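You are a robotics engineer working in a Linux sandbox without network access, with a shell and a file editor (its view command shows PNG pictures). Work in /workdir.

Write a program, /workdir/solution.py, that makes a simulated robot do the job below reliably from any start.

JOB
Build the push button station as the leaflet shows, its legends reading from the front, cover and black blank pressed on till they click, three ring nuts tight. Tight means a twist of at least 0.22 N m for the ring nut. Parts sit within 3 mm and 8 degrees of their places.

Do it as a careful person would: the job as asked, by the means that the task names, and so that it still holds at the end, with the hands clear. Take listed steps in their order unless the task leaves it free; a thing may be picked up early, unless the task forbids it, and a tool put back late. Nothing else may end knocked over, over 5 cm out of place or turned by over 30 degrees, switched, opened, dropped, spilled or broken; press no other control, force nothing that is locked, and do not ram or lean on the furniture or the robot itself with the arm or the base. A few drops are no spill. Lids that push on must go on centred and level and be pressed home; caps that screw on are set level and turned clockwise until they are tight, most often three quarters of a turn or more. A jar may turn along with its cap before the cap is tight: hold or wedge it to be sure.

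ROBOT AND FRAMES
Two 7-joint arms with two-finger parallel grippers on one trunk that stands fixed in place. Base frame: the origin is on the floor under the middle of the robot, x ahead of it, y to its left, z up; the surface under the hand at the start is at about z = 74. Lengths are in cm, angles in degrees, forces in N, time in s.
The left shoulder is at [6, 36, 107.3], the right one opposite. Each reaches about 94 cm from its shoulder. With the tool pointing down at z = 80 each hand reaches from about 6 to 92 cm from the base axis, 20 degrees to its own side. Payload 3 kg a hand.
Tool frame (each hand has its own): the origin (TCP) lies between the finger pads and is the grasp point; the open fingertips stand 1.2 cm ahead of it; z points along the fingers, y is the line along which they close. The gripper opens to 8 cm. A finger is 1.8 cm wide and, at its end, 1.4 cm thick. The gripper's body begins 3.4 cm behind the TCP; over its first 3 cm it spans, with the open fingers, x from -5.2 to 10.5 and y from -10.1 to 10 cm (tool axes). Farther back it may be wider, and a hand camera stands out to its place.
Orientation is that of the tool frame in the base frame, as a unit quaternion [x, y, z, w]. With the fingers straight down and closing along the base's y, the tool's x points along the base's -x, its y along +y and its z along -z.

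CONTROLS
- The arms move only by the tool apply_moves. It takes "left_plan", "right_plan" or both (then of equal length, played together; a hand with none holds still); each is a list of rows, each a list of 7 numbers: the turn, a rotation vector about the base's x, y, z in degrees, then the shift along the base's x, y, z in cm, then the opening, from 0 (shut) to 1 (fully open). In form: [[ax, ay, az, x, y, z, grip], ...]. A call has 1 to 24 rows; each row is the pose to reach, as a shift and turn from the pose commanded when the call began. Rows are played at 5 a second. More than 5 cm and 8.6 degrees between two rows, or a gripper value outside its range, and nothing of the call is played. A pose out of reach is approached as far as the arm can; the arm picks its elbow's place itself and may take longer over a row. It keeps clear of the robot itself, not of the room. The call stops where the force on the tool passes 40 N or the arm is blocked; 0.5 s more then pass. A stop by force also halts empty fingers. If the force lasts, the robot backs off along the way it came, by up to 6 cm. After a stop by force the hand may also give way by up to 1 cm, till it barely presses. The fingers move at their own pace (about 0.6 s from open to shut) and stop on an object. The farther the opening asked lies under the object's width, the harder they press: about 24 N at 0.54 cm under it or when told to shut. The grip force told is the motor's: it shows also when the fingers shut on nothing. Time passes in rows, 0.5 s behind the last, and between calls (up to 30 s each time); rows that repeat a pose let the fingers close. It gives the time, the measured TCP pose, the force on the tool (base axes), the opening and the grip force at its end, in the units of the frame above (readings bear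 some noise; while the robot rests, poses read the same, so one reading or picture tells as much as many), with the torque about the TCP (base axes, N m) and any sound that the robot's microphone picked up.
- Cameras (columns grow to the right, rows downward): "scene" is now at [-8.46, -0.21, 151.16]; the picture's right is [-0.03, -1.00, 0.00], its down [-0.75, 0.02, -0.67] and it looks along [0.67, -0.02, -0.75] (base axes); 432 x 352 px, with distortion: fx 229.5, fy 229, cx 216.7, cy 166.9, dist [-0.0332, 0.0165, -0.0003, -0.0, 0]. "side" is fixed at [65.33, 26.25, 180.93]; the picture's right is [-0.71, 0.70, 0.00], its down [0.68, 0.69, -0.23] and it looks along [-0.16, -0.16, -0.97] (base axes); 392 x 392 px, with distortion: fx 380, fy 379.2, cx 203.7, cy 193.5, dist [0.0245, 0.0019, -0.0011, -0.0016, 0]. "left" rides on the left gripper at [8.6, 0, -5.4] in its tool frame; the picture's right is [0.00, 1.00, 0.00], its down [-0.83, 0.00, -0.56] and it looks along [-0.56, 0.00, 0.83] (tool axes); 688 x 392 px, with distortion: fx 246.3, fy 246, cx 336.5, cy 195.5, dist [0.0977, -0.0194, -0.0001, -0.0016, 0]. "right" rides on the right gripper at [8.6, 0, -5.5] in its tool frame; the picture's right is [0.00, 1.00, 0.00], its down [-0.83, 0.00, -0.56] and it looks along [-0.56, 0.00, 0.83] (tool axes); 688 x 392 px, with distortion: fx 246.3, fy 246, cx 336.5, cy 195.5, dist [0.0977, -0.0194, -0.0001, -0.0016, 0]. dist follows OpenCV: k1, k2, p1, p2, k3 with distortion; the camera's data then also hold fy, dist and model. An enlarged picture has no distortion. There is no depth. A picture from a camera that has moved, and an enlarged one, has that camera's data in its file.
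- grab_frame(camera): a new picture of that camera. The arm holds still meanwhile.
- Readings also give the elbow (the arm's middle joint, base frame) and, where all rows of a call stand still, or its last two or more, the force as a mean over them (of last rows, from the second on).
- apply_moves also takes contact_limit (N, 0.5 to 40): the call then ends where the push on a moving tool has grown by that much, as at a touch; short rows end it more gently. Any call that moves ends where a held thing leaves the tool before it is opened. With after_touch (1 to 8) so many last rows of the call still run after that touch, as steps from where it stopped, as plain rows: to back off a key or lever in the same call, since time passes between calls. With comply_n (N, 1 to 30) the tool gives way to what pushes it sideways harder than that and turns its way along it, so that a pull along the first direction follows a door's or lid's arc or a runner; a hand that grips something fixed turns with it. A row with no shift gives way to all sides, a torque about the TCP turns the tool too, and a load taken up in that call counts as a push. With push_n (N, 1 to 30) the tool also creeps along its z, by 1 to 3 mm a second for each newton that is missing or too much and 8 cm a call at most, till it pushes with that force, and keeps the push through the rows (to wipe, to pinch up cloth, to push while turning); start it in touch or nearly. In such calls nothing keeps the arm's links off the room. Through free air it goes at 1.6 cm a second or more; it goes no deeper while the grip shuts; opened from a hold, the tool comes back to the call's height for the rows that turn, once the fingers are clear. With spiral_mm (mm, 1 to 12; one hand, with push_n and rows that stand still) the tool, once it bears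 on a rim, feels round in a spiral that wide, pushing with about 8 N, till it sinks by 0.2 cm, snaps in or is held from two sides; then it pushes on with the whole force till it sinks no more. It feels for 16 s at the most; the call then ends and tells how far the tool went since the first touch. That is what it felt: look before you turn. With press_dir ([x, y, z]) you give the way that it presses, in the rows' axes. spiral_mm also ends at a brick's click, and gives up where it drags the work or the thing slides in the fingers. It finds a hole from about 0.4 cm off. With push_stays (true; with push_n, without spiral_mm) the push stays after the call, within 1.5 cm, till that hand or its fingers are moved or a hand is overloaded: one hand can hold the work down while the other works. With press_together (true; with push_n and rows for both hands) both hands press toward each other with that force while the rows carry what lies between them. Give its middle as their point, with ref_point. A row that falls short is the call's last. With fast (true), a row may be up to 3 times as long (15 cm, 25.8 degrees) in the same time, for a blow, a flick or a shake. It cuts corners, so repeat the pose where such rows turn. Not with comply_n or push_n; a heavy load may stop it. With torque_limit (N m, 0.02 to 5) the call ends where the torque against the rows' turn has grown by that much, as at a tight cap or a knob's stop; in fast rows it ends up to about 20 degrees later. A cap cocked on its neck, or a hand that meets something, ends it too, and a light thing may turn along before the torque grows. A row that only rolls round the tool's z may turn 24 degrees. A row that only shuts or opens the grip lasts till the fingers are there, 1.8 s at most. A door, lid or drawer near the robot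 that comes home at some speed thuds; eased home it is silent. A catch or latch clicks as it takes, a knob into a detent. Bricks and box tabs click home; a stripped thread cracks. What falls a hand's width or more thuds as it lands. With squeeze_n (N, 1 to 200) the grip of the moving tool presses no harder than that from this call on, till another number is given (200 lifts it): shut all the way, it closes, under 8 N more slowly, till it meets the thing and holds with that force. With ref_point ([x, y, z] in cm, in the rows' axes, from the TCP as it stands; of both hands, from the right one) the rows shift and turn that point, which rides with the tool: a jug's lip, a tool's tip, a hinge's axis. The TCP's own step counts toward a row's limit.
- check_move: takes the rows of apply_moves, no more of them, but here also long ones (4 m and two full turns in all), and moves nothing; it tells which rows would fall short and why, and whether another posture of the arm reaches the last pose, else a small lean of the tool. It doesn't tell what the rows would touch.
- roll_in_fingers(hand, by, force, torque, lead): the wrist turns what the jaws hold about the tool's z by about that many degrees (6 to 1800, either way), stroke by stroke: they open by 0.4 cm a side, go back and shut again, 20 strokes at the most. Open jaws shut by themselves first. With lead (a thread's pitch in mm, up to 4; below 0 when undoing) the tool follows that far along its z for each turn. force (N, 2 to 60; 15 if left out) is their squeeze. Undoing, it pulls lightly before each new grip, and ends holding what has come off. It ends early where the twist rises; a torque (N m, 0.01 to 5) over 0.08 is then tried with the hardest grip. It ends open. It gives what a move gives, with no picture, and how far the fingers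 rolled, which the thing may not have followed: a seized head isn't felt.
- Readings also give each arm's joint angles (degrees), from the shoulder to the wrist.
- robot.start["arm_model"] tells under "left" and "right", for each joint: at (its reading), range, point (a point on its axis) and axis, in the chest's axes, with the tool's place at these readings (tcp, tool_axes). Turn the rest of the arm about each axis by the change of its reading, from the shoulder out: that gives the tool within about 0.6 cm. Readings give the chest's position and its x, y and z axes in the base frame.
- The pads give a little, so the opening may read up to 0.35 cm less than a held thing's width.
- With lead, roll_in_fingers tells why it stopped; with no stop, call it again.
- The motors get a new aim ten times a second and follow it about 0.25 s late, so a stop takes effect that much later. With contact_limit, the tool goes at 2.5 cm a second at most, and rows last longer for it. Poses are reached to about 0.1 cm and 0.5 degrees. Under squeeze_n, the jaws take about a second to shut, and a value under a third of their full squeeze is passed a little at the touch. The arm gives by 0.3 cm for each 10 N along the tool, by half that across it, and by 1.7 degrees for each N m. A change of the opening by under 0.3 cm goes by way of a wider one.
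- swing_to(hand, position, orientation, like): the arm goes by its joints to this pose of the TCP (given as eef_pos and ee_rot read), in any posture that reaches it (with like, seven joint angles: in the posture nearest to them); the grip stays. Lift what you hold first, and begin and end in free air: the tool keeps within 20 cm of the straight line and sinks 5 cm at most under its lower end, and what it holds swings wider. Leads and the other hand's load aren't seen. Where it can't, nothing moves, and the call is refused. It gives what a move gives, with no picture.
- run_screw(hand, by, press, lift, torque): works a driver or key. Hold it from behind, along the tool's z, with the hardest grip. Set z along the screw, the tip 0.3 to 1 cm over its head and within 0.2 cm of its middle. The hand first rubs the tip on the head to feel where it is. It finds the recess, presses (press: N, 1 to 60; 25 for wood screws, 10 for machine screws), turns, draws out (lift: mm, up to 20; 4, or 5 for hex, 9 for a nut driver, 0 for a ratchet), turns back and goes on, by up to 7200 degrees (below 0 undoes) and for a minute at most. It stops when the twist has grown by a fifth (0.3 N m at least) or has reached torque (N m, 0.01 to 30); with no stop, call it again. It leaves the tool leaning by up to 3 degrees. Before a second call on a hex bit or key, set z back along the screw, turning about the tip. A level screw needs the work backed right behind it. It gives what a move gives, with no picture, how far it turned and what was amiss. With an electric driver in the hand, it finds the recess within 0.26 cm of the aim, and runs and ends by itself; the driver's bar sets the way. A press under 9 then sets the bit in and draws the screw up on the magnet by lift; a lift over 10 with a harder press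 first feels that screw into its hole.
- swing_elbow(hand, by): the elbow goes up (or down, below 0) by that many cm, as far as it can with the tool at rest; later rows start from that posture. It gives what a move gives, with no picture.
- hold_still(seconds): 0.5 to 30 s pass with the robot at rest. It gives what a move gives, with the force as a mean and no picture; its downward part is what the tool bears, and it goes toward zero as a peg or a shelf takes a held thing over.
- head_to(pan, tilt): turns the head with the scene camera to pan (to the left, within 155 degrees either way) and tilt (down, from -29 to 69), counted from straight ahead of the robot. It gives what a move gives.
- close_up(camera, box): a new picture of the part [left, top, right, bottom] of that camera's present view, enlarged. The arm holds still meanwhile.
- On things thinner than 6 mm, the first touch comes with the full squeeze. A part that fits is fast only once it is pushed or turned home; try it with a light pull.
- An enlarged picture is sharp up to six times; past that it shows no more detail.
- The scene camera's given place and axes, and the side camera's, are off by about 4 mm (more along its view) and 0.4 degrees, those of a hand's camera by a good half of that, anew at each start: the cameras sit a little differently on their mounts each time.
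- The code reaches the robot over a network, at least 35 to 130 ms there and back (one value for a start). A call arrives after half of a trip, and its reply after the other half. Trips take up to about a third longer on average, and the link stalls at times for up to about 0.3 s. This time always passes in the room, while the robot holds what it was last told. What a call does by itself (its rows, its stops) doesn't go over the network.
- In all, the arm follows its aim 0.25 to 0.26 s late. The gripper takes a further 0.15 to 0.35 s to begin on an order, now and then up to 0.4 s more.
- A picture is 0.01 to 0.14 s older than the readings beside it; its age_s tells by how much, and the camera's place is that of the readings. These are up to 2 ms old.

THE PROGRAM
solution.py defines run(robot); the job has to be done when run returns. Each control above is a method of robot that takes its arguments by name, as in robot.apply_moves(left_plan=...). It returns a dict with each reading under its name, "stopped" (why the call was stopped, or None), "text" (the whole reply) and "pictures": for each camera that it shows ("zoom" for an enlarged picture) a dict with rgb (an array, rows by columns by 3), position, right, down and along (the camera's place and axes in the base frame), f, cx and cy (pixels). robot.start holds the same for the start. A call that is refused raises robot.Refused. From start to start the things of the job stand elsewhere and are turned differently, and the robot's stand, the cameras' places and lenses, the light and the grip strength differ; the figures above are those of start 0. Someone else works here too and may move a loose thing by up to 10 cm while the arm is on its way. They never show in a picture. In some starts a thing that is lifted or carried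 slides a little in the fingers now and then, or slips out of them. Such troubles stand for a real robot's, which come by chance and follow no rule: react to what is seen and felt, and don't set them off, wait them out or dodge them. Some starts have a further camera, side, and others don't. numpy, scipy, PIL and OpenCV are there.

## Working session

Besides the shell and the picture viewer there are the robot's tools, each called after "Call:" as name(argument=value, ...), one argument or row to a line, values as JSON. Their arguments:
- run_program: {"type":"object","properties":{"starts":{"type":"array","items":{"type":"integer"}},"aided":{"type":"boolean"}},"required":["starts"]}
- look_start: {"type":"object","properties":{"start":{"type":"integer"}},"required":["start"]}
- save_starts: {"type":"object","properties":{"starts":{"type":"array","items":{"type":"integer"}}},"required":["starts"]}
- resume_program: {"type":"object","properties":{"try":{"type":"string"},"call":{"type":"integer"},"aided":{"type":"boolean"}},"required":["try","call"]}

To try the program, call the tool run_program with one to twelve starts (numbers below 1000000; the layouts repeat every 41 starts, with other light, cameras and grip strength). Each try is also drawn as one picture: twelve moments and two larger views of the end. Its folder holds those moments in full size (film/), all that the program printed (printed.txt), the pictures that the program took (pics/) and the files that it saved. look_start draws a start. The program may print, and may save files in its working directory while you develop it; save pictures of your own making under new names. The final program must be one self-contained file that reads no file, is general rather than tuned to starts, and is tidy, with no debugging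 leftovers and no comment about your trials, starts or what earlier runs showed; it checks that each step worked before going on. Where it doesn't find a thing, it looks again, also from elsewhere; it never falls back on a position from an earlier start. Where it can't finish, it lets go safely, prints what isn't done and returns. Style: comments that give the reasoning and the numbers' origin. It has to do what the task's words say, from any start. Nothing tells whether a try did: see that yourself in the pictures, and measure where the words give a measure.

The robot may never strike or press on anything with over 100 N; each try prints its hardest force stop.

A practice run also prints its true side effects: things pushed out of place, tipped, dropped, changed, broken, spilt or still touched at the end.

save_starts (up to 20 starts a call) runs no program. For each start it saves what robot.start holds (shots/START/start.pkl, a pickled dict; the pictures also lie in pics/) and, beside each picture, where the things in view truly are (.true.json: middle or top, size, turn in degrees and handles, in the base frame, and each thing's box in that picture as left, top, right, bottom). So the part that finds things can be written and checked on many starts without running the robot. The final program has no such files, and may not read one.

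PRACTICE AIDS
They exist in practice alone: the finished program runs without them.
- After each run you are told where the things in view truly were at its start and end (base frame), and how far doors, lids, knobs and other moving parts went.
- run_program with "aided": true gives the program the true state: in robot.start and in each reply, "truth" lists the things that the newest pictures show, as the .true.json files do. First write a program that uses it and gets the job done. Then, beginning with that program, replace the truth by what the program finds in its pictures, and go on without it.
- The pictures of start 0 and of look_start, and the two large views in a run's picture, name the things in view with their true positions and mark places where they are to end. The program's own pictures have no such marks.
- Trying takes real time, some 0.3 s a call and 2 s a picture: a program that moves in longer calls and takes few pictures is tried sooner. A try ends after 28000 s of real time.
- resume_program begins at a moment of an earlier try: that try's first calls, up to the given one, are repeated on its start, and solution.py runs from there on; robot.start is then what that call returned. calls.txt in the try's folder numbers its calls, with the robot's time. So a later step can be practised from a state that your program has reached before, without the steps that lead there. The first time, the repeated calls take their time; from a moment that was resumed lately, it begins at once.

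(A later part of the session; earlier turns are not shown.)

```bash
cd /workdir && wc -l src/*.py && cat build.py && cat src/h_job.py
```

```text
    17 src/a_head.py
   207 src/b_geom.py
   141 src/c_parts.py
   265 src/d_vision.py
   293 src/e_find.py
   224 src/f_arm.py
   374 src/g_cell.py
   547 src/h_job.py
   157 src/z_dev.py
  2225 total
"""build.py [final] | [until=N] [resume=path] [exp=file] [drop=name:rows,...]"""
import sys,glob,pickle
a=dict(x.split('=') if '=' in x else (x,1) for x in sys.argv[1:])
src='\n'.join(open(f).read().rstrip('\n')+'\n' for f in sorted(glob.glob('/workdir/src/[a-y]_*.py')))
if 'final' not in a:
    res=st=None
    if 'resume' in a:
        res=open(a['resume'],'rb').read()
        s=pickle.load(open('/workdir/shots/0/start.pkl','rb'))
        st=pickle.dumps(dict(arm_model=s['arm_model'],pictures={k:{**v,'rgb':v['rgb'][...,:0]} for k,v in s['pictures'].items()}))
    src+=f"\nUNTIL={int(a.get('until',0))}\nDROP={float(a.get('drop',0))}\nRESUME={res!r}\nSTART={st!r}\n"+open('/workdir/src/z_dev.py').read()
    if 'exp' in a: src+='\n'+open(a['exp']).read()
open('/workdir/solution.py','w').write(src)
compile(src,'solution.py','exec'); print(len(src.splitlines()),'lines')

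# ---------------------------------------------------------------- the job

# goal: the part's pose, or None to turn it over. turn: that in its seat, or None for a stop on the way.
Plan = namedtuple('Plan', 'arm grasp width goal turn')

CAUGHT = ('cover', 'blank')         # held by catches, which take at about 5 N
FASTENED = (*CAUGHT, 'nut')
TIGHT, FIRM = 0.25, 0.31            # least and wanted twist: 0.22 is asked for, and the sensor errs by 0.02
GENTLE = 10                         # a squeeze under which the fingers slip over a nut's corners at about 0.2 N m


def off_the_board(tools):
    """These poses, raised till the fingertips clear the board, and a price for how far the part then falls."""
    drop = np.maximum(BOARD + 0.1 - fingers(6).lowest(tools), 0)
    tools = at(tools, tools[..., :3, 3] + drop[..., None] * (0, 0, 1))
    return tools, np.where((drop < 1.2) & (HAND.lowest(tools) > BOARD + 0.4), 4 * drop, np.inf)


class Job(Cell):
    def __init__(self, robot):
        super().__init__(robot)
        self.missed = []            # tool poses at which a grasp has failed
        self.lain = []              # places from which a lying operator could not be stood up
        self.setbacks = Counter()

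    def prepare(self):
        self.survey()
        surveyed = self.places.get('box')
        for arm in self.arms:
            self.persist(self.calibrate, arm)
        if surveyed is not None and gap(surveyed, self.places['box'])[0] < 3:
            self.head_error = (surveyed - self.places['box'])[:3, 3] * (1, 1, 0)
            self.clutter -= self.head_error
            for name in self.places.keys() - {'box'}:
                self.places[name] = pose(-self.head_error) @ self.places[name]

    @property
    def missing(self):
        return [name for name in SEATS if name not in self.built]

    def persist(self, step, *subject):
        """Tries a step till it works, or its subject has had a dozen setbacks."""
        while True:
            try:
                return step(*subject)
            except MISHAPS as setback:
                print('Setback:', setback)
                self.strayed |= SEATS.keys() & subject
                self.setbacks[subject] += 1
                self.free_hands()
                if self.setbacks[subject] >= 12:
                    raise
            if 'box' in self.places:
                with suppress(*MISHAPS):
                    self.recheck()

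    def free_hands(self):
        """Puts a held part down, at a free spot or else right under the hand, and draws the hands back."""
        for arm in self.arms:
            for _ in range(3):
                with suppress(*MISHAPS):
                    if arm.held and arm.contortion > 100:
                        self.straighten(arm, at(DOWN, (45, 20 * arm.sign, OVER_ALL + 16)))
                    if arm.held:
                        self.put_down(arm)
            if arm.held:
                with suppress(Setback):
                    T = arm.tool @ arm.in_hand
                    self.set_down(arm, raised(T, BOARD - SHAPES[arm.held].lowest(T)))
            while arm.lost:
                name, T = arm.lost.popitem()
                self.places[name] = at(upright(T), (*T[:2, 3], BOARD))
            if not arm.opening:
                arm.open(arm.width + 1)
            if fingers(8).lowest(arm.tool) < OVER_ALL:
                arm.follow(arm.route(arm.tool, raised(backed(arm.tool, 3), 3), step=1), contact_limit=15)

    def fit(self, name):
        """Brings a part to its seat, by way of the board if no one grasp suits both places."""
        for _ in range(5):
            looker, views = self.locate(name)
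            kind = SHAPES[name].kind
            if not self.on_seat(name, 1):
                self.engaged.discard(name)
            if kind not in FASTENED and self.on_seat(name, 0.3) and self.sits(name, looker):
                return
            # Operators in doubt come first, as soon as this part is off the station.
            hinders = self.suspects and not self.on_seat(name, 1)
            if hinders and not self.touches_station(name):
                return self.take_back(self.suspects)
            self.see_neighbours(name, views[0])
            plan = self.choose(name, looker, self.places['box'][:3, 3] if hinders else None)
            if not plan:
                self.make_room(name)
                continue
            stays = name in self.engaged or kind in FASTENED and self.on_seat(name, 0.3)
            self.grip(name, plan, views)
            if plan.turn is not None:
                if not stays:
                    self.insert(name, plan)
                self.fasten(name, plan.arm)
                if not self.sits(name, plan.arm):
                    raise Setback(f'the {name} does not sit in its seat')
                return
            if plan.goal is None:
                self.strayed.add(name)
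                self.put_down(self.hand_over(plan.arm))
            else:
                self.lain += [self.places[name][:3, 3]] * int(tilt(plan.goal) > 60)
                self.put_down(plan.arm, plan.goal)
        raise Setback(f'the {name} gets no nearer to its seat')

    def touches_station(self, name):
        points = apply(inv(self.places['box']) @ self.places[name], SHAPES[name].points)
        return station_shape(self.built).distance(points).min() < 0.5

    def take_back(self, names):
        """Counts these parts as loose again, so that they are looked at from all sides."""
        self.places.update({name: self.seat(name) for name in names})
        self.built = tuple(name for name in self.built if name not in names)
        self.strayed, self.suspects = self.strayed | names, self.suspects - names

    def make_room(self, name):
        """For a part that no hand can get at: moves the nearest loose one away, else drags it into the open."""
        T = self.places[name]
        away = {other: SHAPES[other].distance(apply(inv(self.places[other]) @ T, SHAPES[name].middle))
                for other in self.places.keys() & SEATS.keys() - self.engaged - {name}}
        for other in sorted(away, key=away.get):
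            if away[other] < (10 if SHAPES[other].kind == 'operator' else 5):
                looker, views = self.locate(other)
                if (plan := self.choose(other, looker, T[:3, 3])) and plan.goal is not None:
                    self.grip(other, plan, views)
                    return self.put_down(plan.arm, plan.goal)
        if SHAPES[name].lowest(T) > BOARD + 0.5:
            raise Setback(f'found no way to take the {name}')
        return self.drag(name)

    # ------------------------------------------------------------ planning

    def choose(self, name, looker, shun=None):
        """The arm, grasp and goal that cost least and that the robot says it can reach, if any.

        With a place to shun, the part is only to be moved away from there.
        """
        shape, T = SHAPES[name], self.places[name]
        how, exact = HANDLING[shape.kind], grasps(shape)
        turns = spin(np.arange(how.turns) * 360 / how.turns)
        seats = self.seat(name) @ turns
        # At the seat the camera best looks across the box.
        at_seat = (np.where(tilt(exact.poses @ DOWN) < how.slant + 1, 0, np.inf)[:, None]
                   + 1.5 * abs((turns @ exact.poses[:, None])[..., 1, 0]))
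        picks = self.picks(name, exact, looker)
        plan = None if shun is not None else self.best_plan(name, exact, picks, seats, at_seat, how.stop + 0.3, turns)
        if plan or name in self.engaged:
            return plan
        stops, costs = self.stops(name, T, shun)
        costs = costs + self.onward(name, exact, stops, [at_seat + arm.effort(seats @ exact.poses[:, None])
                                                         for arm in self.arms])
        plan = self.best_plan(name, exact, picks, stops, costs[None], 0.3)
        if not plan:
            # A pinch is too weak to stand an operator up, so that one is only laid elsewhere.
            rough, costs = pinches(shape), costs + 25 * (tilt(stops) < 60)
            picks = self.picks(name, rough, looker)
            plan = self.best_plan(name, rough, picks, stops, costs[None], 0.3)
            if not plan and tilt(T) > 100:
                plan = self.best_plan(name, rough, picks, raised(T, 3)[None], np.zeros((1, 1)), 0)
                return plan and plan._replace(goal=None)
        return plan

    def onward(self, name, holds, stops, at_seat):
        """A stop is as good as the next step from it: to the seat (at_seat: each arm's prices), or onto the foot."""
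        tools, points, best = stops @ holds.poses[:, None], self.obstacles(name), np.full(len(stops), 30.0)
        for arm, seated in zip(self.arms, at_seat):
            then = np.minimum(seated.min(1), np.where(tilt(holds.poses @ DOWN) < 56, 12, np.inf))
            prices = arm.effort(tools) + (holds.prices + then)[:, None]
            prices[HAND.lowest(tools) < BOARD + 0.4] = np.inf
            ways, prices = prices.argmin(0), prices.min(0)
            # To stand a part up, the hand leans far over it and needs much room.
            for j in np.flatnonzero((tilt(stops) > 60) & (prices < best)):
                prices[j] += self.crowding(arm, tools[ways[j], j], holds.widths[ways[j]] + 1.2, points)
            best = np.minimum(best, prices)
        return best

    def picks(self, name, holds, looker):
        """For each arm, the price of taking the part in each of these ways."""
        shape, T = SHAPES[name], self.places[name]
        tools, points, floor = T @ holds.poses, self.obstacles(name), min(shape.lowest(T), BOARD)
        possible = (HAND.lowest(tools) > BOARD) & (fingers(6).lowest(tools) > floor - 0.5) & (tilt(tools @ DOWN) < 75)
        picks = {}
        for arm in self.arms:
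            prices = holds.prices + np.maximum(arm.effort(tools), arm.effort(backed(tools, 5))) + (arm is not looker)
            picks[arm], usable = np.full(len(prices), np.inf), np.flatnonzero(possible & (prices < np.inf))
            for k in usable[np.argsort(prices[usable])]:
                misses = sum(np.less(gap(tools[k], miss), (1.2, 25)).all() for miss in self.missed)
                if misses < 2 and (picks[arm] < np.inf).sum() < 100:
                    crowding = self.crowding(arm, tools[k], holds.widths[k] + 1.2, points, floor)
                    picks[arm][k] = prices[k] + 15 * misses + crowding
        return picks

    def best_plan(self, name, holds, picks, goals, costs, height, turns=None):
        """costs: for each hold and goal. height: at which over its goal the part is let go."""
        points, options = self.obstacles(name), []
        for arm in self.arms:
            usable = np.flatnonzero(picks[arm] < np.inf)
            tools, drop = off_the_board(raised(goals @ holds.poses[usable, None], height))
            total = (picks[arm][:, None] + costs)[usable] + drop + arm.effort(raised(tools, 3))
            options += [(total[k, j], arm, usable[k], j, tools[k, j])
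                        for k in range(len(usable)) for j in np.argsort(total[k])[:12]]
        options = [(cost + self.crowding(arm, place, holds.widths[k] + 1, points), arm, k, j, place)
                   for cost, arm, k, j, place in cheapest(options, 300)]
        refusals = Counter()
        for _, arm, k, j, place in cheapest(options, 300):
            pick = self.places[name] @ holds.poses[k]
            if refusals[arm, k] < 2 and refusals.total() < 40:
                if self.reaches(arm, raised(pick, 7), pick, raised(pick, 7), raised(place, 5), place):
                    return Plan(arm, holds.poses[k], holds.widths[k], goals[j], None if turns is None else turns[j])
                refusals[arm, k] += 1
        return None

    def stops(self, name, T, shun=None):
        """Poses on the bare board in which the part, now at T, can be let go, and a price for each."""
        shape = SHAPES[name]
        ways = [(np.eye(4), 0)] + [(pose(turn=np.multiply(axis, angle)), 1 + angle / 10)
                                   for angle in HANDLING[shape.kind].tilts
                                   for axis in ((1, 0, 0), (-1, 0, 0), (0, 1, 0), (0, -1, 0))]
        if shape.kind == 'operator' and tilt(T) > 30:
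            # One that can't be stood up from where it lies is first laid where there is room.
            ways += [(pose(turn=(0, 90, 0)) @ spin(angle), 8) for angle in (0, 90, 180, 270)]
        spots = PLAN[::5, ::5][(self.vacant & self.bench)[::5, ::5]]
        spots = (pose(np.c_[spots, np.zeros(len(spots))])[:, None] @ spin(np.arange(0, 360, 30))).reshape(-1, 4, 4)
        near, found = spatial.cKDTree(self.obstacles(name)[:, :2]), []
        for attitude, price in ways:
            poses = raised(spots @ attitude, BOARD - shape.lowest(attitude))
            foot = apply(poses, shape.points[::len(shape.points) // 30 + 1])
            room = near.query(foot[..., :2], distance_upper_bound=8)[0].min(1)
            costs = price + norm(poses[:, :2, 3] - T[:2, 3], axis=1) / 15 + np.maximum(6 - room, 0)
            for place in [shun] * (shun is not None) + self.lain * int(tilt(attitude) > 60):
                costs += np.maximum(16 - norm(poses[:, :2, 3] - place[:2], axis=1), 0)
            usable = np.flatnonzero(on_plan(self.vacant, foot).all(1) & (room > 2))
            usable = usable[np.argsort(costs[usable])[:150 if price else 400]]
            found.append((poses[usable], costs[usable]))
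        return map(np.concatenate, zip(*found))

    def nearest_stop(self, arm):
        """Where to put the held part down; at worst where it lay."""
        points = self.obstacles()
        stops, costs = self.stops(arm.held, arm.tool @ arm.in_hand)
        tools, drop = off_the_board(raised(stops @ inv(arm.in_hand), 0.3))
        costs = costs + drop + arm.effort(tools) + abs(arm.roll(tools) - arm.roll(arm.tool)) / 60
< truncated lines 276-284 >
...plan.arm, SHAPES[name], self.places[name]
        arm.opening = plan.width + 1.2
        self.travel(arm, backed(T @ plan.grasp, 6.5))
        view = arm.picture(apply(T, shape.corners))
        views = [*views, view]
        self.attend(name, *views)
        if len(visible_edges(shape, T, view)) > 40 and measure(shape, T, [view], (0.3, 0.3, 0.3, 3, 3, 4))[1] < SEEN:
            raise Setback(f'the {name} is no longer where it was')
        # Most likely it stands level: on the table, on the board, on rails or in its seat.
        levels = [TABLE, BOARD, BOARD + RAILS.get(shape.kind, 0)] + [self.seat(name)[2, 3]] * int(self.on_seat(name, 1))
        level = at(upright(T), (*T[:2, 3], min(levels, key=lambda z: abs(z - T[2, 3]))))
        likely = level, (0.3, 0.3, 0.005, 0.01, 0.01, 4)
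        if not np.less(gap(T, level), (0.6, 8)).all():
            likely = T, (0.1, 0.1, 0.1, 2, 2, 2)
        T, _ = best_fit(shape, [T], views, likely, (0.3, 0.3, 0.3, 4, 4, 4))
        self.places[name], tool = T, T @ plan.grasp
        if resolved(shape, T, views) is not T:
            raise Setback(f'the {name} does not lie as it seemed to')
        self.missed.append(tool)
        arm.move(backed(tool, 3.5))
        if arm.feel(tool, 0.4, 4) > 0.25:
            raise Setback(f'a finger met something on the way to the {name}')
        arm.settle(tool, 0.08)
        if fingers(8).lowest(tool) < shape.lowest(T) + 0.1 < BOARD + 0.3:
            # A plate flat on the bench is thinner than the camera's error, so the bench is felt for.
            arm.feel(raised(tool, -0.4), 0.06, 2)
        self.take(name, arm, inv(plan.grasp), plan.width)
        # It is held as it was seen, except that the fingers centre it.
        centred = arm.in_hand[1, 3]
        arm.in_hand = inv(arm.tool) @ T
        arm.in_hand[1, 3] = centred
        self.missed.pop()

    def take(self, name, arm, in_hand, width):
        arm.shut()
        if not max(width - 0.45, 0.08) < arm.width < width + 0.3:
            raise Setback(f'the fingers shut to {arm.width:.1f} cm on the {name}')
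        arm.held, arm.in_hand = name, in_hand

    def lift(self, arm):
        if arm.feel(raised(arm.tool, 2.5), 0.5, 8) > 0.3:
            name = arm.held
            self.missed.append(arm.tool)
            self.let_go(arm, 0.6)
            raise Setback(f'the {name} is caught on something')

    def hand_over(self, giver):
        """Passes an upturned part to the other hand, which can hold it the right way up; gives that arm."""
        name, taker, holds = giver.held, self.arms[giver is self.arms[0]], grasps(SHAPES[giver.held])
        own = np.r_[fingers(round(giver.width, 1)).fine_skin[:, :3], HAND.points]
        takes = [(price, G, width) for G, width, price in zip(giver.in_hand @ holds.poses, holds.widths, holds.prices)
                 if G[2, 2] < -0.6 and all(part.distance(apply(inv(G), own)).min() > 0.15
                                           for part in (HAND, fingers(width), fingers(width + 1.2)))]
        # The hands meet side on, high enough for their bodies to clear all that stands on the bench.
        meetings = [pose((x, 0, OVER_ALL + 12)) @ spin(yaw) @ pose(turn=(-lean * giver.sign, 0, 0)) @ DOWN @ spin(roll)
                    for x, yaw, lean, roll in product((45, 55), (-20, 0, 20), (75, 90), range(0, 360, 45))]
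        options = [(price + giver.effort(T) + taker.effort(T @ G), T, G, width)
                   for T in meetings for price, G, width in takes]
        self.lift(giver)
        for _, T, G, width in cheapest(options, 40):
            if self.reaches(giver, T) and taker.can_follow(backed(T @ G, 12)):
                break
        else:
            raise Setback(f'the hands cannot meet to turn the {name} over')
        self.travel(giver, T)
        taker.opening = width + 1.2
        self.travel(taker, backed(giver.tool @ G, 12))
        taker.move(backed(giver.tool @ G, 3))
        if taker.feel(giver.tool @ G, 0.4, 4) > 0.25:
            raise Setback(f'a finger met something on the way to the {name}')
        taker.settle(giver.tool @ G, 0.08)
        self.take(name, taker, inv(G) @ giver.in_hand, width)
        self.let_go(giver, 0.6)
        for arm in (giver, taker):
            arm.follow(arm.route(arm.tool, backed(arm.tool, 9)))
        self.park(giver)
        return taker

    def touch(self, name, point):
        """Sets the fingertips down on this point of a part, from whichever side has room; gives the arm."""
        turned = attitudes((-20, 0, 20, 35, 50))[2]
        tools = at(turned, point - 1.2 * turned[:, :3, 2])
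        tools[:, 2, 3] += point[2] + 0.3 - fingers(0.5).lowest(tools)
        for arm in self.arms:
            arm.opening = 0.5
        options = [(cost, arm, T) for arm in self.arms for cost, T in zip(arm.effort(tools), tools)]
        arm, T = self.go_over(options, 0.5, 3, name)
        arm.feel(raised(T, 0.4), 0.5, 3)
        arm.settle(raised(T, 0.4), 0.08)
        arm.feel(raised(T, -0.9), 0.12, 3)
        return arm

    def drag(self, name):
        """Slides a part out into the open under the fingertips: rubber grips it better than the board does."""
        shape, T = SHAPES[name], self.places[name]
        points, near = apply(T, shape.points), spatial.cKDTree(self.obstacles(name)[:, :2])

        def openness(shift):
            gaps = np.minimum(near.query((points + shift)[:, :2])[0], 4)
            return gaps.min() + gaps.mean() + 2 * on_plan(self.vacant, T[:3, 3] + shift)

        ways = spin(np.arange(0, 360, 15))[:, :3, 0]
        way = max(ways, key=lambda way: sum(openness(far * way) for far in range(1, 8)))
        arm = self.touch(name, np.r_[apply(T, shape.middle)[:2], points[:, 2].max()])
        arm.play(arm.route(arm.tool, pose(6 * way) @ arm.tool, step=0.4), push_n=4, press_dir=[0, 0, -1])
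        self.places[name] = pose(6 * way) @ T
        arm.move(raised(arm.tool, 4), step=1)

    def see_held(self, arm, view):
        """Measures the part in the fingers. It can slide along the pads and turn about their axis."""
        shape, T = SHAPES[arm.held], view.tool @ arm.in_hand
        view.blockers = view.hand[:1] + self.things()
        turn = 2.5 if shape.kind == 'operator' else 0.5         # a round barrel has no flats to line it up
        slid = [raised(T, -by) for by in ((0.3, 1.4) if shape.kind == 'operator' else (0.3,))]
        likely = T, (0.1, 0.04, 0.015, 0.2, 0.2, turn)
        T, quality = best_fit(shape, slid, [view], likely, (0.4, 0.05, 0.4, 1, 6, turn), view.tool)
        if quality < 1.7 * SEEN:
            raise Setback(f'the {arm.held} is not to be made out in the fingers')
        arm.in_hand, view.hand[1] = inv(view.tool) @ T, (shape, T)

    def put_down(self, arm, goal=None):
        goal = self.nearest_stop(arm) if goal is None else goal
        self.lift(arm)
        self.carry(arm, raised(goal @ inv(arm.in_hand), 2.5))
        self.set_down(arm, goal)

    def set_down(self, arm, goal):
        """Lowers the part till it touches, at the goal or on the table beside the board, and lets go."""
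        arm.feel(raised(goal @ inv(arm.in_hand), -1.2), 0.25, 3)
        T = arm.tool @ arm.in_hand
        self.places[arm.held] = T if tilt(T) > 60 else at(upright(T), (*T[:2, 3], BOARD))
        self.let_go(arm, 0.6)

    def let_go(self, arm, by):
        arm.open(arm.width + 0.1 + 2 * by)
        arm.follow(arm.route(arm.tool, backed(arm.tool, 3.5), step=0.7))
        arm.move(backed(arm.tool, 3), rest=3)

    # ------------------------------------------------------------ fitting

    def aim(self, name, plan):
        """The tool's pose with the part in its seat. Both are measured in one picture, so its errors cancel."""
        arm, kind, corners = plan.arm, SHAPES[name].kind, SHAPES[name].corners
        # The cover would hide the box, so it is looked at from beside it.
        side = np.sign((inv(self.seat(name)) @ self.places[name])[0, 3])
        offset = pose((9 * side * (kind == 'cover'), 0, HANDLING[kind].hover))
        for _ in range(4):
            hover = self.seat(name) @ offset @ plan.turn @ inv(arm.in_hand)
            self.carry(arm, hover)
            view = arm.picture(np.r_[apply(arm.tool @ arm.in_hand, corners), apply(self.seat(name), corners)])
            self.see_held(arm, view)
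            if not self.see_station(view):
                self.locate('box', [arm])
            elif gap(hover, self.seat(name) @ offset @ plan.turn @ inv(arm.in_hand))[0] < 1:
                break
        else:
            raise Setback('the station is not to be seen from over it')
        seat = self.seat(name)
        if kind in ('plate', 'nut'):
            # An operator has 0.13 cm of play, twice that of the part that goes over its barrel.
            operator = name.replace(kind, 'operator')
            self.attend(operator, view)
            T, quality = measure(SHAPES[operator], self.seat(operator), [view], (0.08, 0.08, 0.02, 0.3, 0.3, 0.01))
            if quality > SEEN:
                seat = pose((apply(T, (0, 0, 5.8)) - self.seat(operator)[:3, 3]) * (1, 1, 0)) @ seat
        return seat @ plan.turn @ inv(arm.in_hand)

    def lower(self, arm, goal, how):
        """Feels the part down into its close fit; true if it went in."""
        arm.move(at(goal, (*goal[:2, 3], arm.tool[2, 3])))
        if arm.feel(raised(goal, how.entry + 0.3), 0.4, 4) > 0.3:
            return False
        arm.settle(raised(goal, how.entry + 0.3), 0.03)
        bottom = raised(goal, how.stop - 0.15)
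        arm.feel(bottom, 0.12, 4)
        # Caught on the rim, it mostly slides in under a light push. A spiral would drag a part that has.
        for options in ({}, dict(spiral_mm=2)):
            if arm.tool[2, 3] - bottom[2, 3] > 0.55:
                arm.press(5, **options)
        return arm.tool[2, 3] - bottom[2, 3] < 0.55

    def insert(self, name, plan):
        arm, how = plan.arm, HANDLING[SHAPES[name].kind]
        self.lift(arm)
        for _ in range(3):
            goal = self.aim(name, plan)
            if self.lower(arm, goal, how):
                self.places[name] = goal @ arm.in_hand
                return
            arm.move(raised(arm.tool, how.entry + 1.5), step=0.8)
        raise Setback(f'the {name} does not go in')

    def fasten(self, name, arm):
        """Screws or presses the part home, if it is one of those, and lets go."""
        kind = SHAPES[name].kind
        if kind == 'nut':
            arm.press(4)
            self.engaged.add(name)
            self.screw(name, arm)
        for force in {'cover': (6, 12, 20), 'blank': (6,)}.get(kind, ()):
            if self.robot.catches <= CAUGHT.index(kind):
                arm.press(force, 10)
        if kind in CAUGHT and self.robot.catches > CAUGHT.index(kind):
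            self.engaged.add(name)
        self.let_go(arm, 0.6 if kind == 'nut' else 0.35)

    def screw(self, name, arm):
        """Runs the held nut down in half turns, about three whole ones, and tightens it where the twist rises."""
        # Each new grip is on the nut's axis, with the fingertips 0.4 cm over the plate.
        axis = np.r_[(arm.tool @ arm.in_hand)[:2, 3], self.seat(name)[2, 3] + 1.62]
        arm.held = None
        for _ in range(14):
            # The thread's pitch is 0.15 cm. The tool sinks a little faster, so that it never pulls.
            angle = np.clip(100 - arm.wound, 5, 176)
            free = arm.turn(angle, 7.5, axis, 0.22 * angle / 360, squeeze_n=GENTLE, torque_limit=0.1)
            if (not free or arm.twist > 0.1) and self.tighten(arm, axis):
                return
            arm.open(5.2)
            arm.roll_back(axis)
            arm.shut(GENTLE)
            if abs(arm.width - 3.8) > 0.45:
                raise Setback(f'the fingers shut to {arm.width:.1f} cm on the {name}')
        raise Setback(f'the {name} did not get tight')

    @staticmethod
    def tighten(arm, axis):
        """Turns a seated nut on with the full grip, till it is firm or forces the fingers open; true if it is tight.

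        The twist grows by about 0.012 N m a degree. Single readings scatter by 0.05, so four are averaged.
        """
        arm.shut()
        twists, best = [0, 0, 0], 0
        while len(twists) < 30 and best < FIRM and arm.width < arm.span + 0.15:
            arm.turn(1.5, 1.5, axis)
            twists.append(arm.twist)
            best = max(best, np.mean(twists[-4:]))
        return best > TIGHT

    def latch(self):
        """Taps on the blank and the cover while a catch is open; lightly, as over 10 N can spring the blank's."""
        caught = [other for other in reversed(CAUGHT) if other in self.built]
        for other, force in [(other, force) for force in (6, 10) for other in caught]:
            if self.robot.catches < len(caught):
                arm = self.touch(other, apply(self.seat(other), (0, 0, SHAPES[other].corners[:, 2].max())))
                arm.press(force, 8)
                arm.move(raised(arm.tool, 4), step=0.7, rest=3)
        if self.robot.catches < len(caught):
            self.take_back({self.built[-1]} & {*CAUGHT})
            raise Setback(f'the {" or the ".join(caught)} has not clicked home')

    def sits(self, name, arm):
        """Looks whether the part sits in its seat. One view tells depth badly, so doubt calls for more."""
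        shape, views = SHAPES[name], []
        turn = 20 if shape is NUT else 3
        for yaw in (None, 75, -75):
            if views:
                self.go_and_face([arm], self.seat(name)[:3, 3], 16, yaw_and_lean(views[0].tool)[0] + yaw)
            views.append(arm.picture(apply(self.seat(name), shape.corners + 5 * unit(shape.corners * (1, 1, 0)))))
            if not self.see_station(views[-1]):
                raise Setback('the station is not where it was')
            self.attend(name, views[-1])
            seated = at(upright(self.places[name]), self.seat(name)[:3, 3])
            likely = seated, (0.1, 0.1, 0.05, 0.5, 0.5, turn)
            T, quality = best_fit(shape, [seated], views, likely, (0.2, 0.2, 0.6, 6, 6, turn))
            if quality > 1.5 * SEEN and gap(T, seated)[0] < 0.25 and tilt(T) < 4 and resolved(shape, T, views) is T:
                del self.places[name]
                self.built += (name,)
                self.strayed.discard(name)
                if name == 'cover':
                    self.suspects = set()
                return True
        self.places[name] = T
        return False


def run(robot):
    job = Job(robot)
    try:
        job.prepare()
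        while job.missing:
            job.persist(job.fit, job.missing[0])
            job.persist(job.latch)
    except MISHAPS as reason:
        print('Gave up:', reason)
    for arm in job.arms:
        with suppress(*MISHAPS):
            job.park(arm)
    undone = job.missing + ['the click of each catch'] * (job.robot.catches < len(CAUGHT))
    print('Not done: ' + ', '.join(undone) if undone else 'The station is built.')
```

```bash
cd /workdir && sed -n 268,292p src/h_job.py; cat src/f_arm.py
```

```text
        levels = [TABLE, BOARD, BOARD + RAILS.get(shape.kind, 0)] + [self.seat(name)[2, 3]] * int(self.on_seat(name, 1))
        level = at(upright(T), (*T[:2, 3], min(levels, key=lambda z: abs(z - T[2, 3]))))
        likely = level, (0.3, 0.3, 0.005, 0.01, 0.01, 4)
        if not np.less(gap(T, level), (0.6, 8)).all():
            likely = T, (0.1, 0.1, 0.1, 2, 2, 2)
        T, _ = best_fit(shape, [T], views, likely, (0.3, 0.3, 0.3, 4, 4, 4))
        self.places[name], tool = T, T @ plan.grasp
        if resolved(shape, T, views) is not T:
            raise Setback(f'the {name} does not lie as it seemed to')
        self.missed.append(tool)
        arm.move(backed(tool, 3.5))
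        if arm.feel(tool, 0.4, 4) > 0.25:
            raise Setback(f'a finger met something on the way to the {name}')
        arm.settle(tool, 0.08)
        if fingers(8).lowest(tool) < shape.lowest(T) + 0.1 < BOARD + 0.3:
            # A plate flat on the bench is thinner than the camera's error, so the bench is felt for.
            arm.feel(raised(tool, -0.4), 0.06, 2)
        self.take(name, arm, inv(plan.grasp), plan.width)
        # It is held as it was seen, except that the fingers centre it.
        centred = arm.in_hand[1, 3]
        arm.in_hand = inv(arm.tool) @ T
        arm.in_hand[1, 3] = centred
        self.missed.pop()

    def take(self, name, arm, in_hand, width):

# ---------------------------------------------------------------- arms

class Setback(Exception):
    """A step did not work out: the hand is freed, and the part is looked for and tried again."""


# A picture that shows nothing usable, or an empty list of options, ends in one of the latter two.
MISHAPS = Setback, ValueError, LookupError


class Link:
    """The robot, and a count of the catches that are shut: one more at each snap, one less at each pop."""

    def __init__(self, robot):
        self.robot, self.start, self.catches = robot, robot.start, 0

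    def __getattr__(self, name):
        def call(**arguments):
            try:
                reply = getattr(self.robot, name)(**arguments)
            except self.robot.Refused as refusal:
                raise Setback(f'{name} was refused: {refusal}') from refusal
            heard = str(reply.get('heard'))
            self.catches += heard.count('snap') - heard.count('pop')
            return reply
        return call


def yaw_and_lean(T):
    """A tool's orientation as a turn about the vertical and the lean (a rotation vector) after it."""
    lean = unit(np.cross((0, 0, -1), T[..., :3, 2])) * tilt(T @ DOWN)[..., None]
    return heading(pose(turn=-lean) @ T @ DOWN), lean


def backed(T, by):
    """The tool's pose drawn back along its fingers."""
    return T @ pose((0, 0, -by))


class Arm:
    def __init__(self, robot, side):
        self.robot, self.side, self.reading = robot, side, robot.start
        self.sign = 1 if side == 'left' else -1
        self.shoulder = np.add(robot.start['chest position'], robot.start['arm_model'][side]['point'][0])
        self.rest = at(DOWN, self.shoulder + (23, 27 * self.sign, -2))      # out of the head camera's view
        self.opening = 8.0
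        self.held, self.in_hand = None, None        # the part's name, and its pose in the tool frame
        self.span = 0.0                             # the opening at which it was gripped
        self.lost = {}                              # parts that slipped out, and where
        self.lens = robot.start['pictures'][side]
        self.mount = inv(self.tool) @ camera_pose(self.lens)
        self.correction = np.eye(4)                 # how the camera really sits on its mount

    @property
    def tool(self):
        return pose(self.reading[self.side + '_eef_pos'],
                    Rotation.from_quat(self.reading[self.side + '_ee_rot']).as_rotvec(degrees=True))

    @property
    def width(self):
        return self.reading[self.side + '_gripper_width']

    @property
    def twist(self):
        return self.reading[self.side + '_ft_torque'][2]

    @property
    def joints(self):
        return np.array(self.reading[self.side + '_joint angles'])

    @property
    def wound(self):
        """How far the last joint is rolled clockwise from the middle of its range."""
        return -self.sign * self.joints[6]

    @property
    def contortion(self):
        """How far upper arm or forearm is rolled; under 45 degrees in a plain posture with the tool down."""
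        return abs(self.joints[[2, 4]]).max()

    def wrist(self, T):
        """The middle of the wrist: by the arm's model 20.7 cm behind the TCP, 8.8 cm toward the shoulder."""
        behind = backed(T, 20.7)[..., :3, 3]
        inward = unit((self.shoulder - behind) * (1, 1, 0))
        return behind + 8.8 * (pose(turn=yaw_and_lean(T)[1])[..., :3, :3] @ inward[..., None])[..., 0]

    def mid_yaw(self, T):
        """The yaw at which the last joint is in the middle of its range, 164 degrees from each end."""
        out = backed(T, 20.7)[..., :3, 3] - self.shoulder
        return np.degrees(np.arctan2(out[..., 1], out[..., 0])) - 45 * self.sign

    def roll(self, T):
        return wrapped(yaw_and_lean(T)[0] - self.mid_yaw(T))

    def effort(self, T):
        """How awkward these poses are. The arm is straight at 71 cm from shoulder to wrist."""
        stretch, roll = norm(self.wrist(T) - self.shoulder, axis=-1), abs(self.roll(T))
        effort = np.maximum(abs(stretch - 47) - 15, 0) / 3 + (roll / 100) ** 3 + tilt(T @ DOWN) / 12
        return np.where((stretch > 70.5) | (stretch < 22) | (roll > 162), np.inf, effort)

    def route(self, *poses, step=4.4, turn=7.6, least=0):
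        """Rows from the first pose through the others, in arcs round the shoulder and within the last joint's range.

        A row may be 5 cm and 8.6 degrees long; the steps leave a margin for the arm's error.
        """
        keys, path = [], []
        for T in poses:
            x, y, z = T[:3, 3] - self.shoulder
            keys.append(np.r_[np.arctan2(y, x), np.hypot(x, y), z, yaw_and_lean(T)[1], self.mid_yaw(T) + self.roll(T)])
        for a, b in zip(keys, keys[1:]):
            d = b - a
            length = norm(d[:3] * (max(a[1], b[1]), 1, 1))
            rows = int(np.ceil(max(length / step, (norm(d[3:6]) + abs(d[6])) / turn, least) - 1e-3))
            path += [pose(self.shoulder + (k[1] * np.cos(k[0]), k[1] * np.sin(k[0]), k[2]), k[3:6]) @ spin(k[6]) @ DOWN
                     for k in np.linspace(a, b, rows + 1)[1:]]
        return path or [poses[-1]]

    def plan(self, path):
        tool = self.tool
        return {self.side + '_plan': [[*map(float, turn_between(tool, T)), *map(float, T[:3, 3] - tool[:3, 3]),
                                       self.opening / 8] for T in path]}

    def can_follow(self, *poses):
        routes = (self.route(self.tool, *poses, step=step, turn=1.5 * step) for step in (15, 25, 60))
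        try:
            reply = self.robot.check_move(**self.plan(next((rows for rows in routes if len(rows) <= 24), poses)))
        except Setback:
            return False
        return self.side + ' hand would fall short' not in reply

    def play(self, path, **options):
        """One call; true if it ran to its end."""
        self.reading = self.robot.apply_moves(**self.plan(path), **options)
        if self.held and self.width < self.span / 2:
            name, self.held = self.held, None
            self.lost[name] = self.tool @ self.in_hand
            raise Setback(f'the {name} slipped out of the fingers')
        if self.held and self.width < self.span - 0.3:
            if abs(self.width - 2.3) < 0.2 and SHAPES[self.held].kind == 'operator':
                self.in_hand = self.in_hand @ pose((0, 0, -2.2))        # it hangs by its cap
            self.span = self.width
            raise Setback(f'the {self.held} has slid in the fingers')
        return not self.reading['stopped']

    def follow(self, path, **options):
        """Plays the path call by call, as long as the arm keeps up with it."""
        return all(np.less(gap(self.tool, path[k]), (4.95, 8.55)).all() and self.play(path[k:k + 24], **options)
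                   for k in range(0, len(path), 24))

    def move(self, *poses, step=4.4, rest=1):
        """A move through free air. Before a picture the arm needs about 4 rows to come to rest."""
        path = self.route(self.tool, *poses, step=step)
        self.follow(path + path[-1:] * rest)
        distance, angle = gap(self.tool, poses[-1])
        if distance > 1.2 or angle > 5:
            raise Setback(f'the {self.side} arm stopped {distance:.1f} cm and {angle:.0f} degrees short')

    def settle(self, goal, within=0.04):
        """Rows count from the pose last commanded, so asking again for what is missing takes up the error."""
        for _ in range(5):
            off = (goal - self.tool)[:3, 3]
            if norm(off * (1, 1, 0.5)) < within and gap(self.tool, goal)[1] < 0.7:
                break
            aim = nudged(self.tool, 0.7 * np.r_[off, turn_between(self.tool, goal)])
            self.play(self.route(self.tool, aim) + [aim])

    def feel(self, goal, step, limit):
        """Goes toward the goal; gives the distance that is left if it meets something, else 0."""
        start = self.tool
        if self.follow(self.route(start, goal, step=step), contact_limit=limit):
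            return 0.0
        return (goal - self.tool)[:3, 3] @ unit((goal - start)[:3, 3])

    def press(self, force, rows=6, **options):
        self.play([self.tool] * rows, push_n=force, press_dir=[0, 0, -1], **options)

    def turn(self, angle, step, about, sink=0.0, **options):
        """Turns the tool clockwise round the vertical through a point; true if nothing stopped it."""
        shares = np.linspace(0, 1, int(np.ceil(angle / step)) + 1)[1:]
        turns = pose(about - np.outer(shares, (0, 0, sink))) @ spin(-angle * shares) @ pose(-about)
        return self.play(turns @ self.tool, **options)

    def roll_back(self, place):
        """Rolls the last joint far back, 0.6 cm over this place and by whole flats of a nut, and comes down on it."""
        angle = 45 * round((-85 - self.wound) / 45)
        rows = at(self.tool, place + (0, 0, 0.6)) @ spin(angle * np.clip(np.arange(-1, 13) / 11, 0, 1))
        if not self.play([*rows, at(rows[-1], place), at(rows[-1], place)], torque_limit=0.2):
            raise Setback('a finger caught on something beside the nut')
        self.settle(at(spin(yaw_and_lean(self.tool)[0]) @ DOWN, place), 0.08)

    def swing(self, goal):
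        """Goes to the goal by the joints, into a plain posture: rows alone can wind joints up to their ends."""
        x, y, _ = goal[:3, 3] - self.shoulder
        bearing = -self.sign * np.degrees(np.arctan2(y, x))
        self.reading = self.robot.swing_to(hand=self.side, position=goal[:3, 3].tolist(),
                                           orientation=Rotation.from_matrix(goal[:3, :3]).as_quat().tolist(),
                                           like=[bearing, -25, 0, 140, 0, 65, bearing])

    def open(self, opening):
        self.held, self.opening = None, min(opening, 8.0)
        self.play([self.tool])

    def shut(self, force=200):
        self.opening = 0.0
        self.play([self.tool], squeeze_n=force)
        self.span = self.width

    def picture(self, points=None):
        """An undistorted picture of the whole view or, enlarged, of the part that holds these points."""
        size = np.array(self.lens['rgb'].shape[1::-1])
        middle, half = size / 2, size / 2
        if points is not None:
            local = apply(inv(self.tool @ self.mount), points)
            uv = (self.lens['cx'], self.lens['cy']) + self.lens['f'] * local[:, :2] / np.maximum(local[:, 2:], 1)
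            half = half * np.clip(((np.ptp(uv, axis=0) + 50) / size).max(), 0.3, 1)
            middle = np.clip((uv.min(0) + uv.max(0)) / 2, half, size - half)
        reply = self.robot.close_up(camera=self.side, box=[float(v) for v in (*(middle - half), *(middle + half))])
        view = View(reply['pictures']['zoom'], self.correction)
        view.tool = view.given @ inv(self.mount)
        view.hand = [(fingers(round(self.width, 1)), view.tool)]
        if self.held:
            view.hand.append((SHAPES[self.held], view.tool @ self.in_hand))
        return view
```

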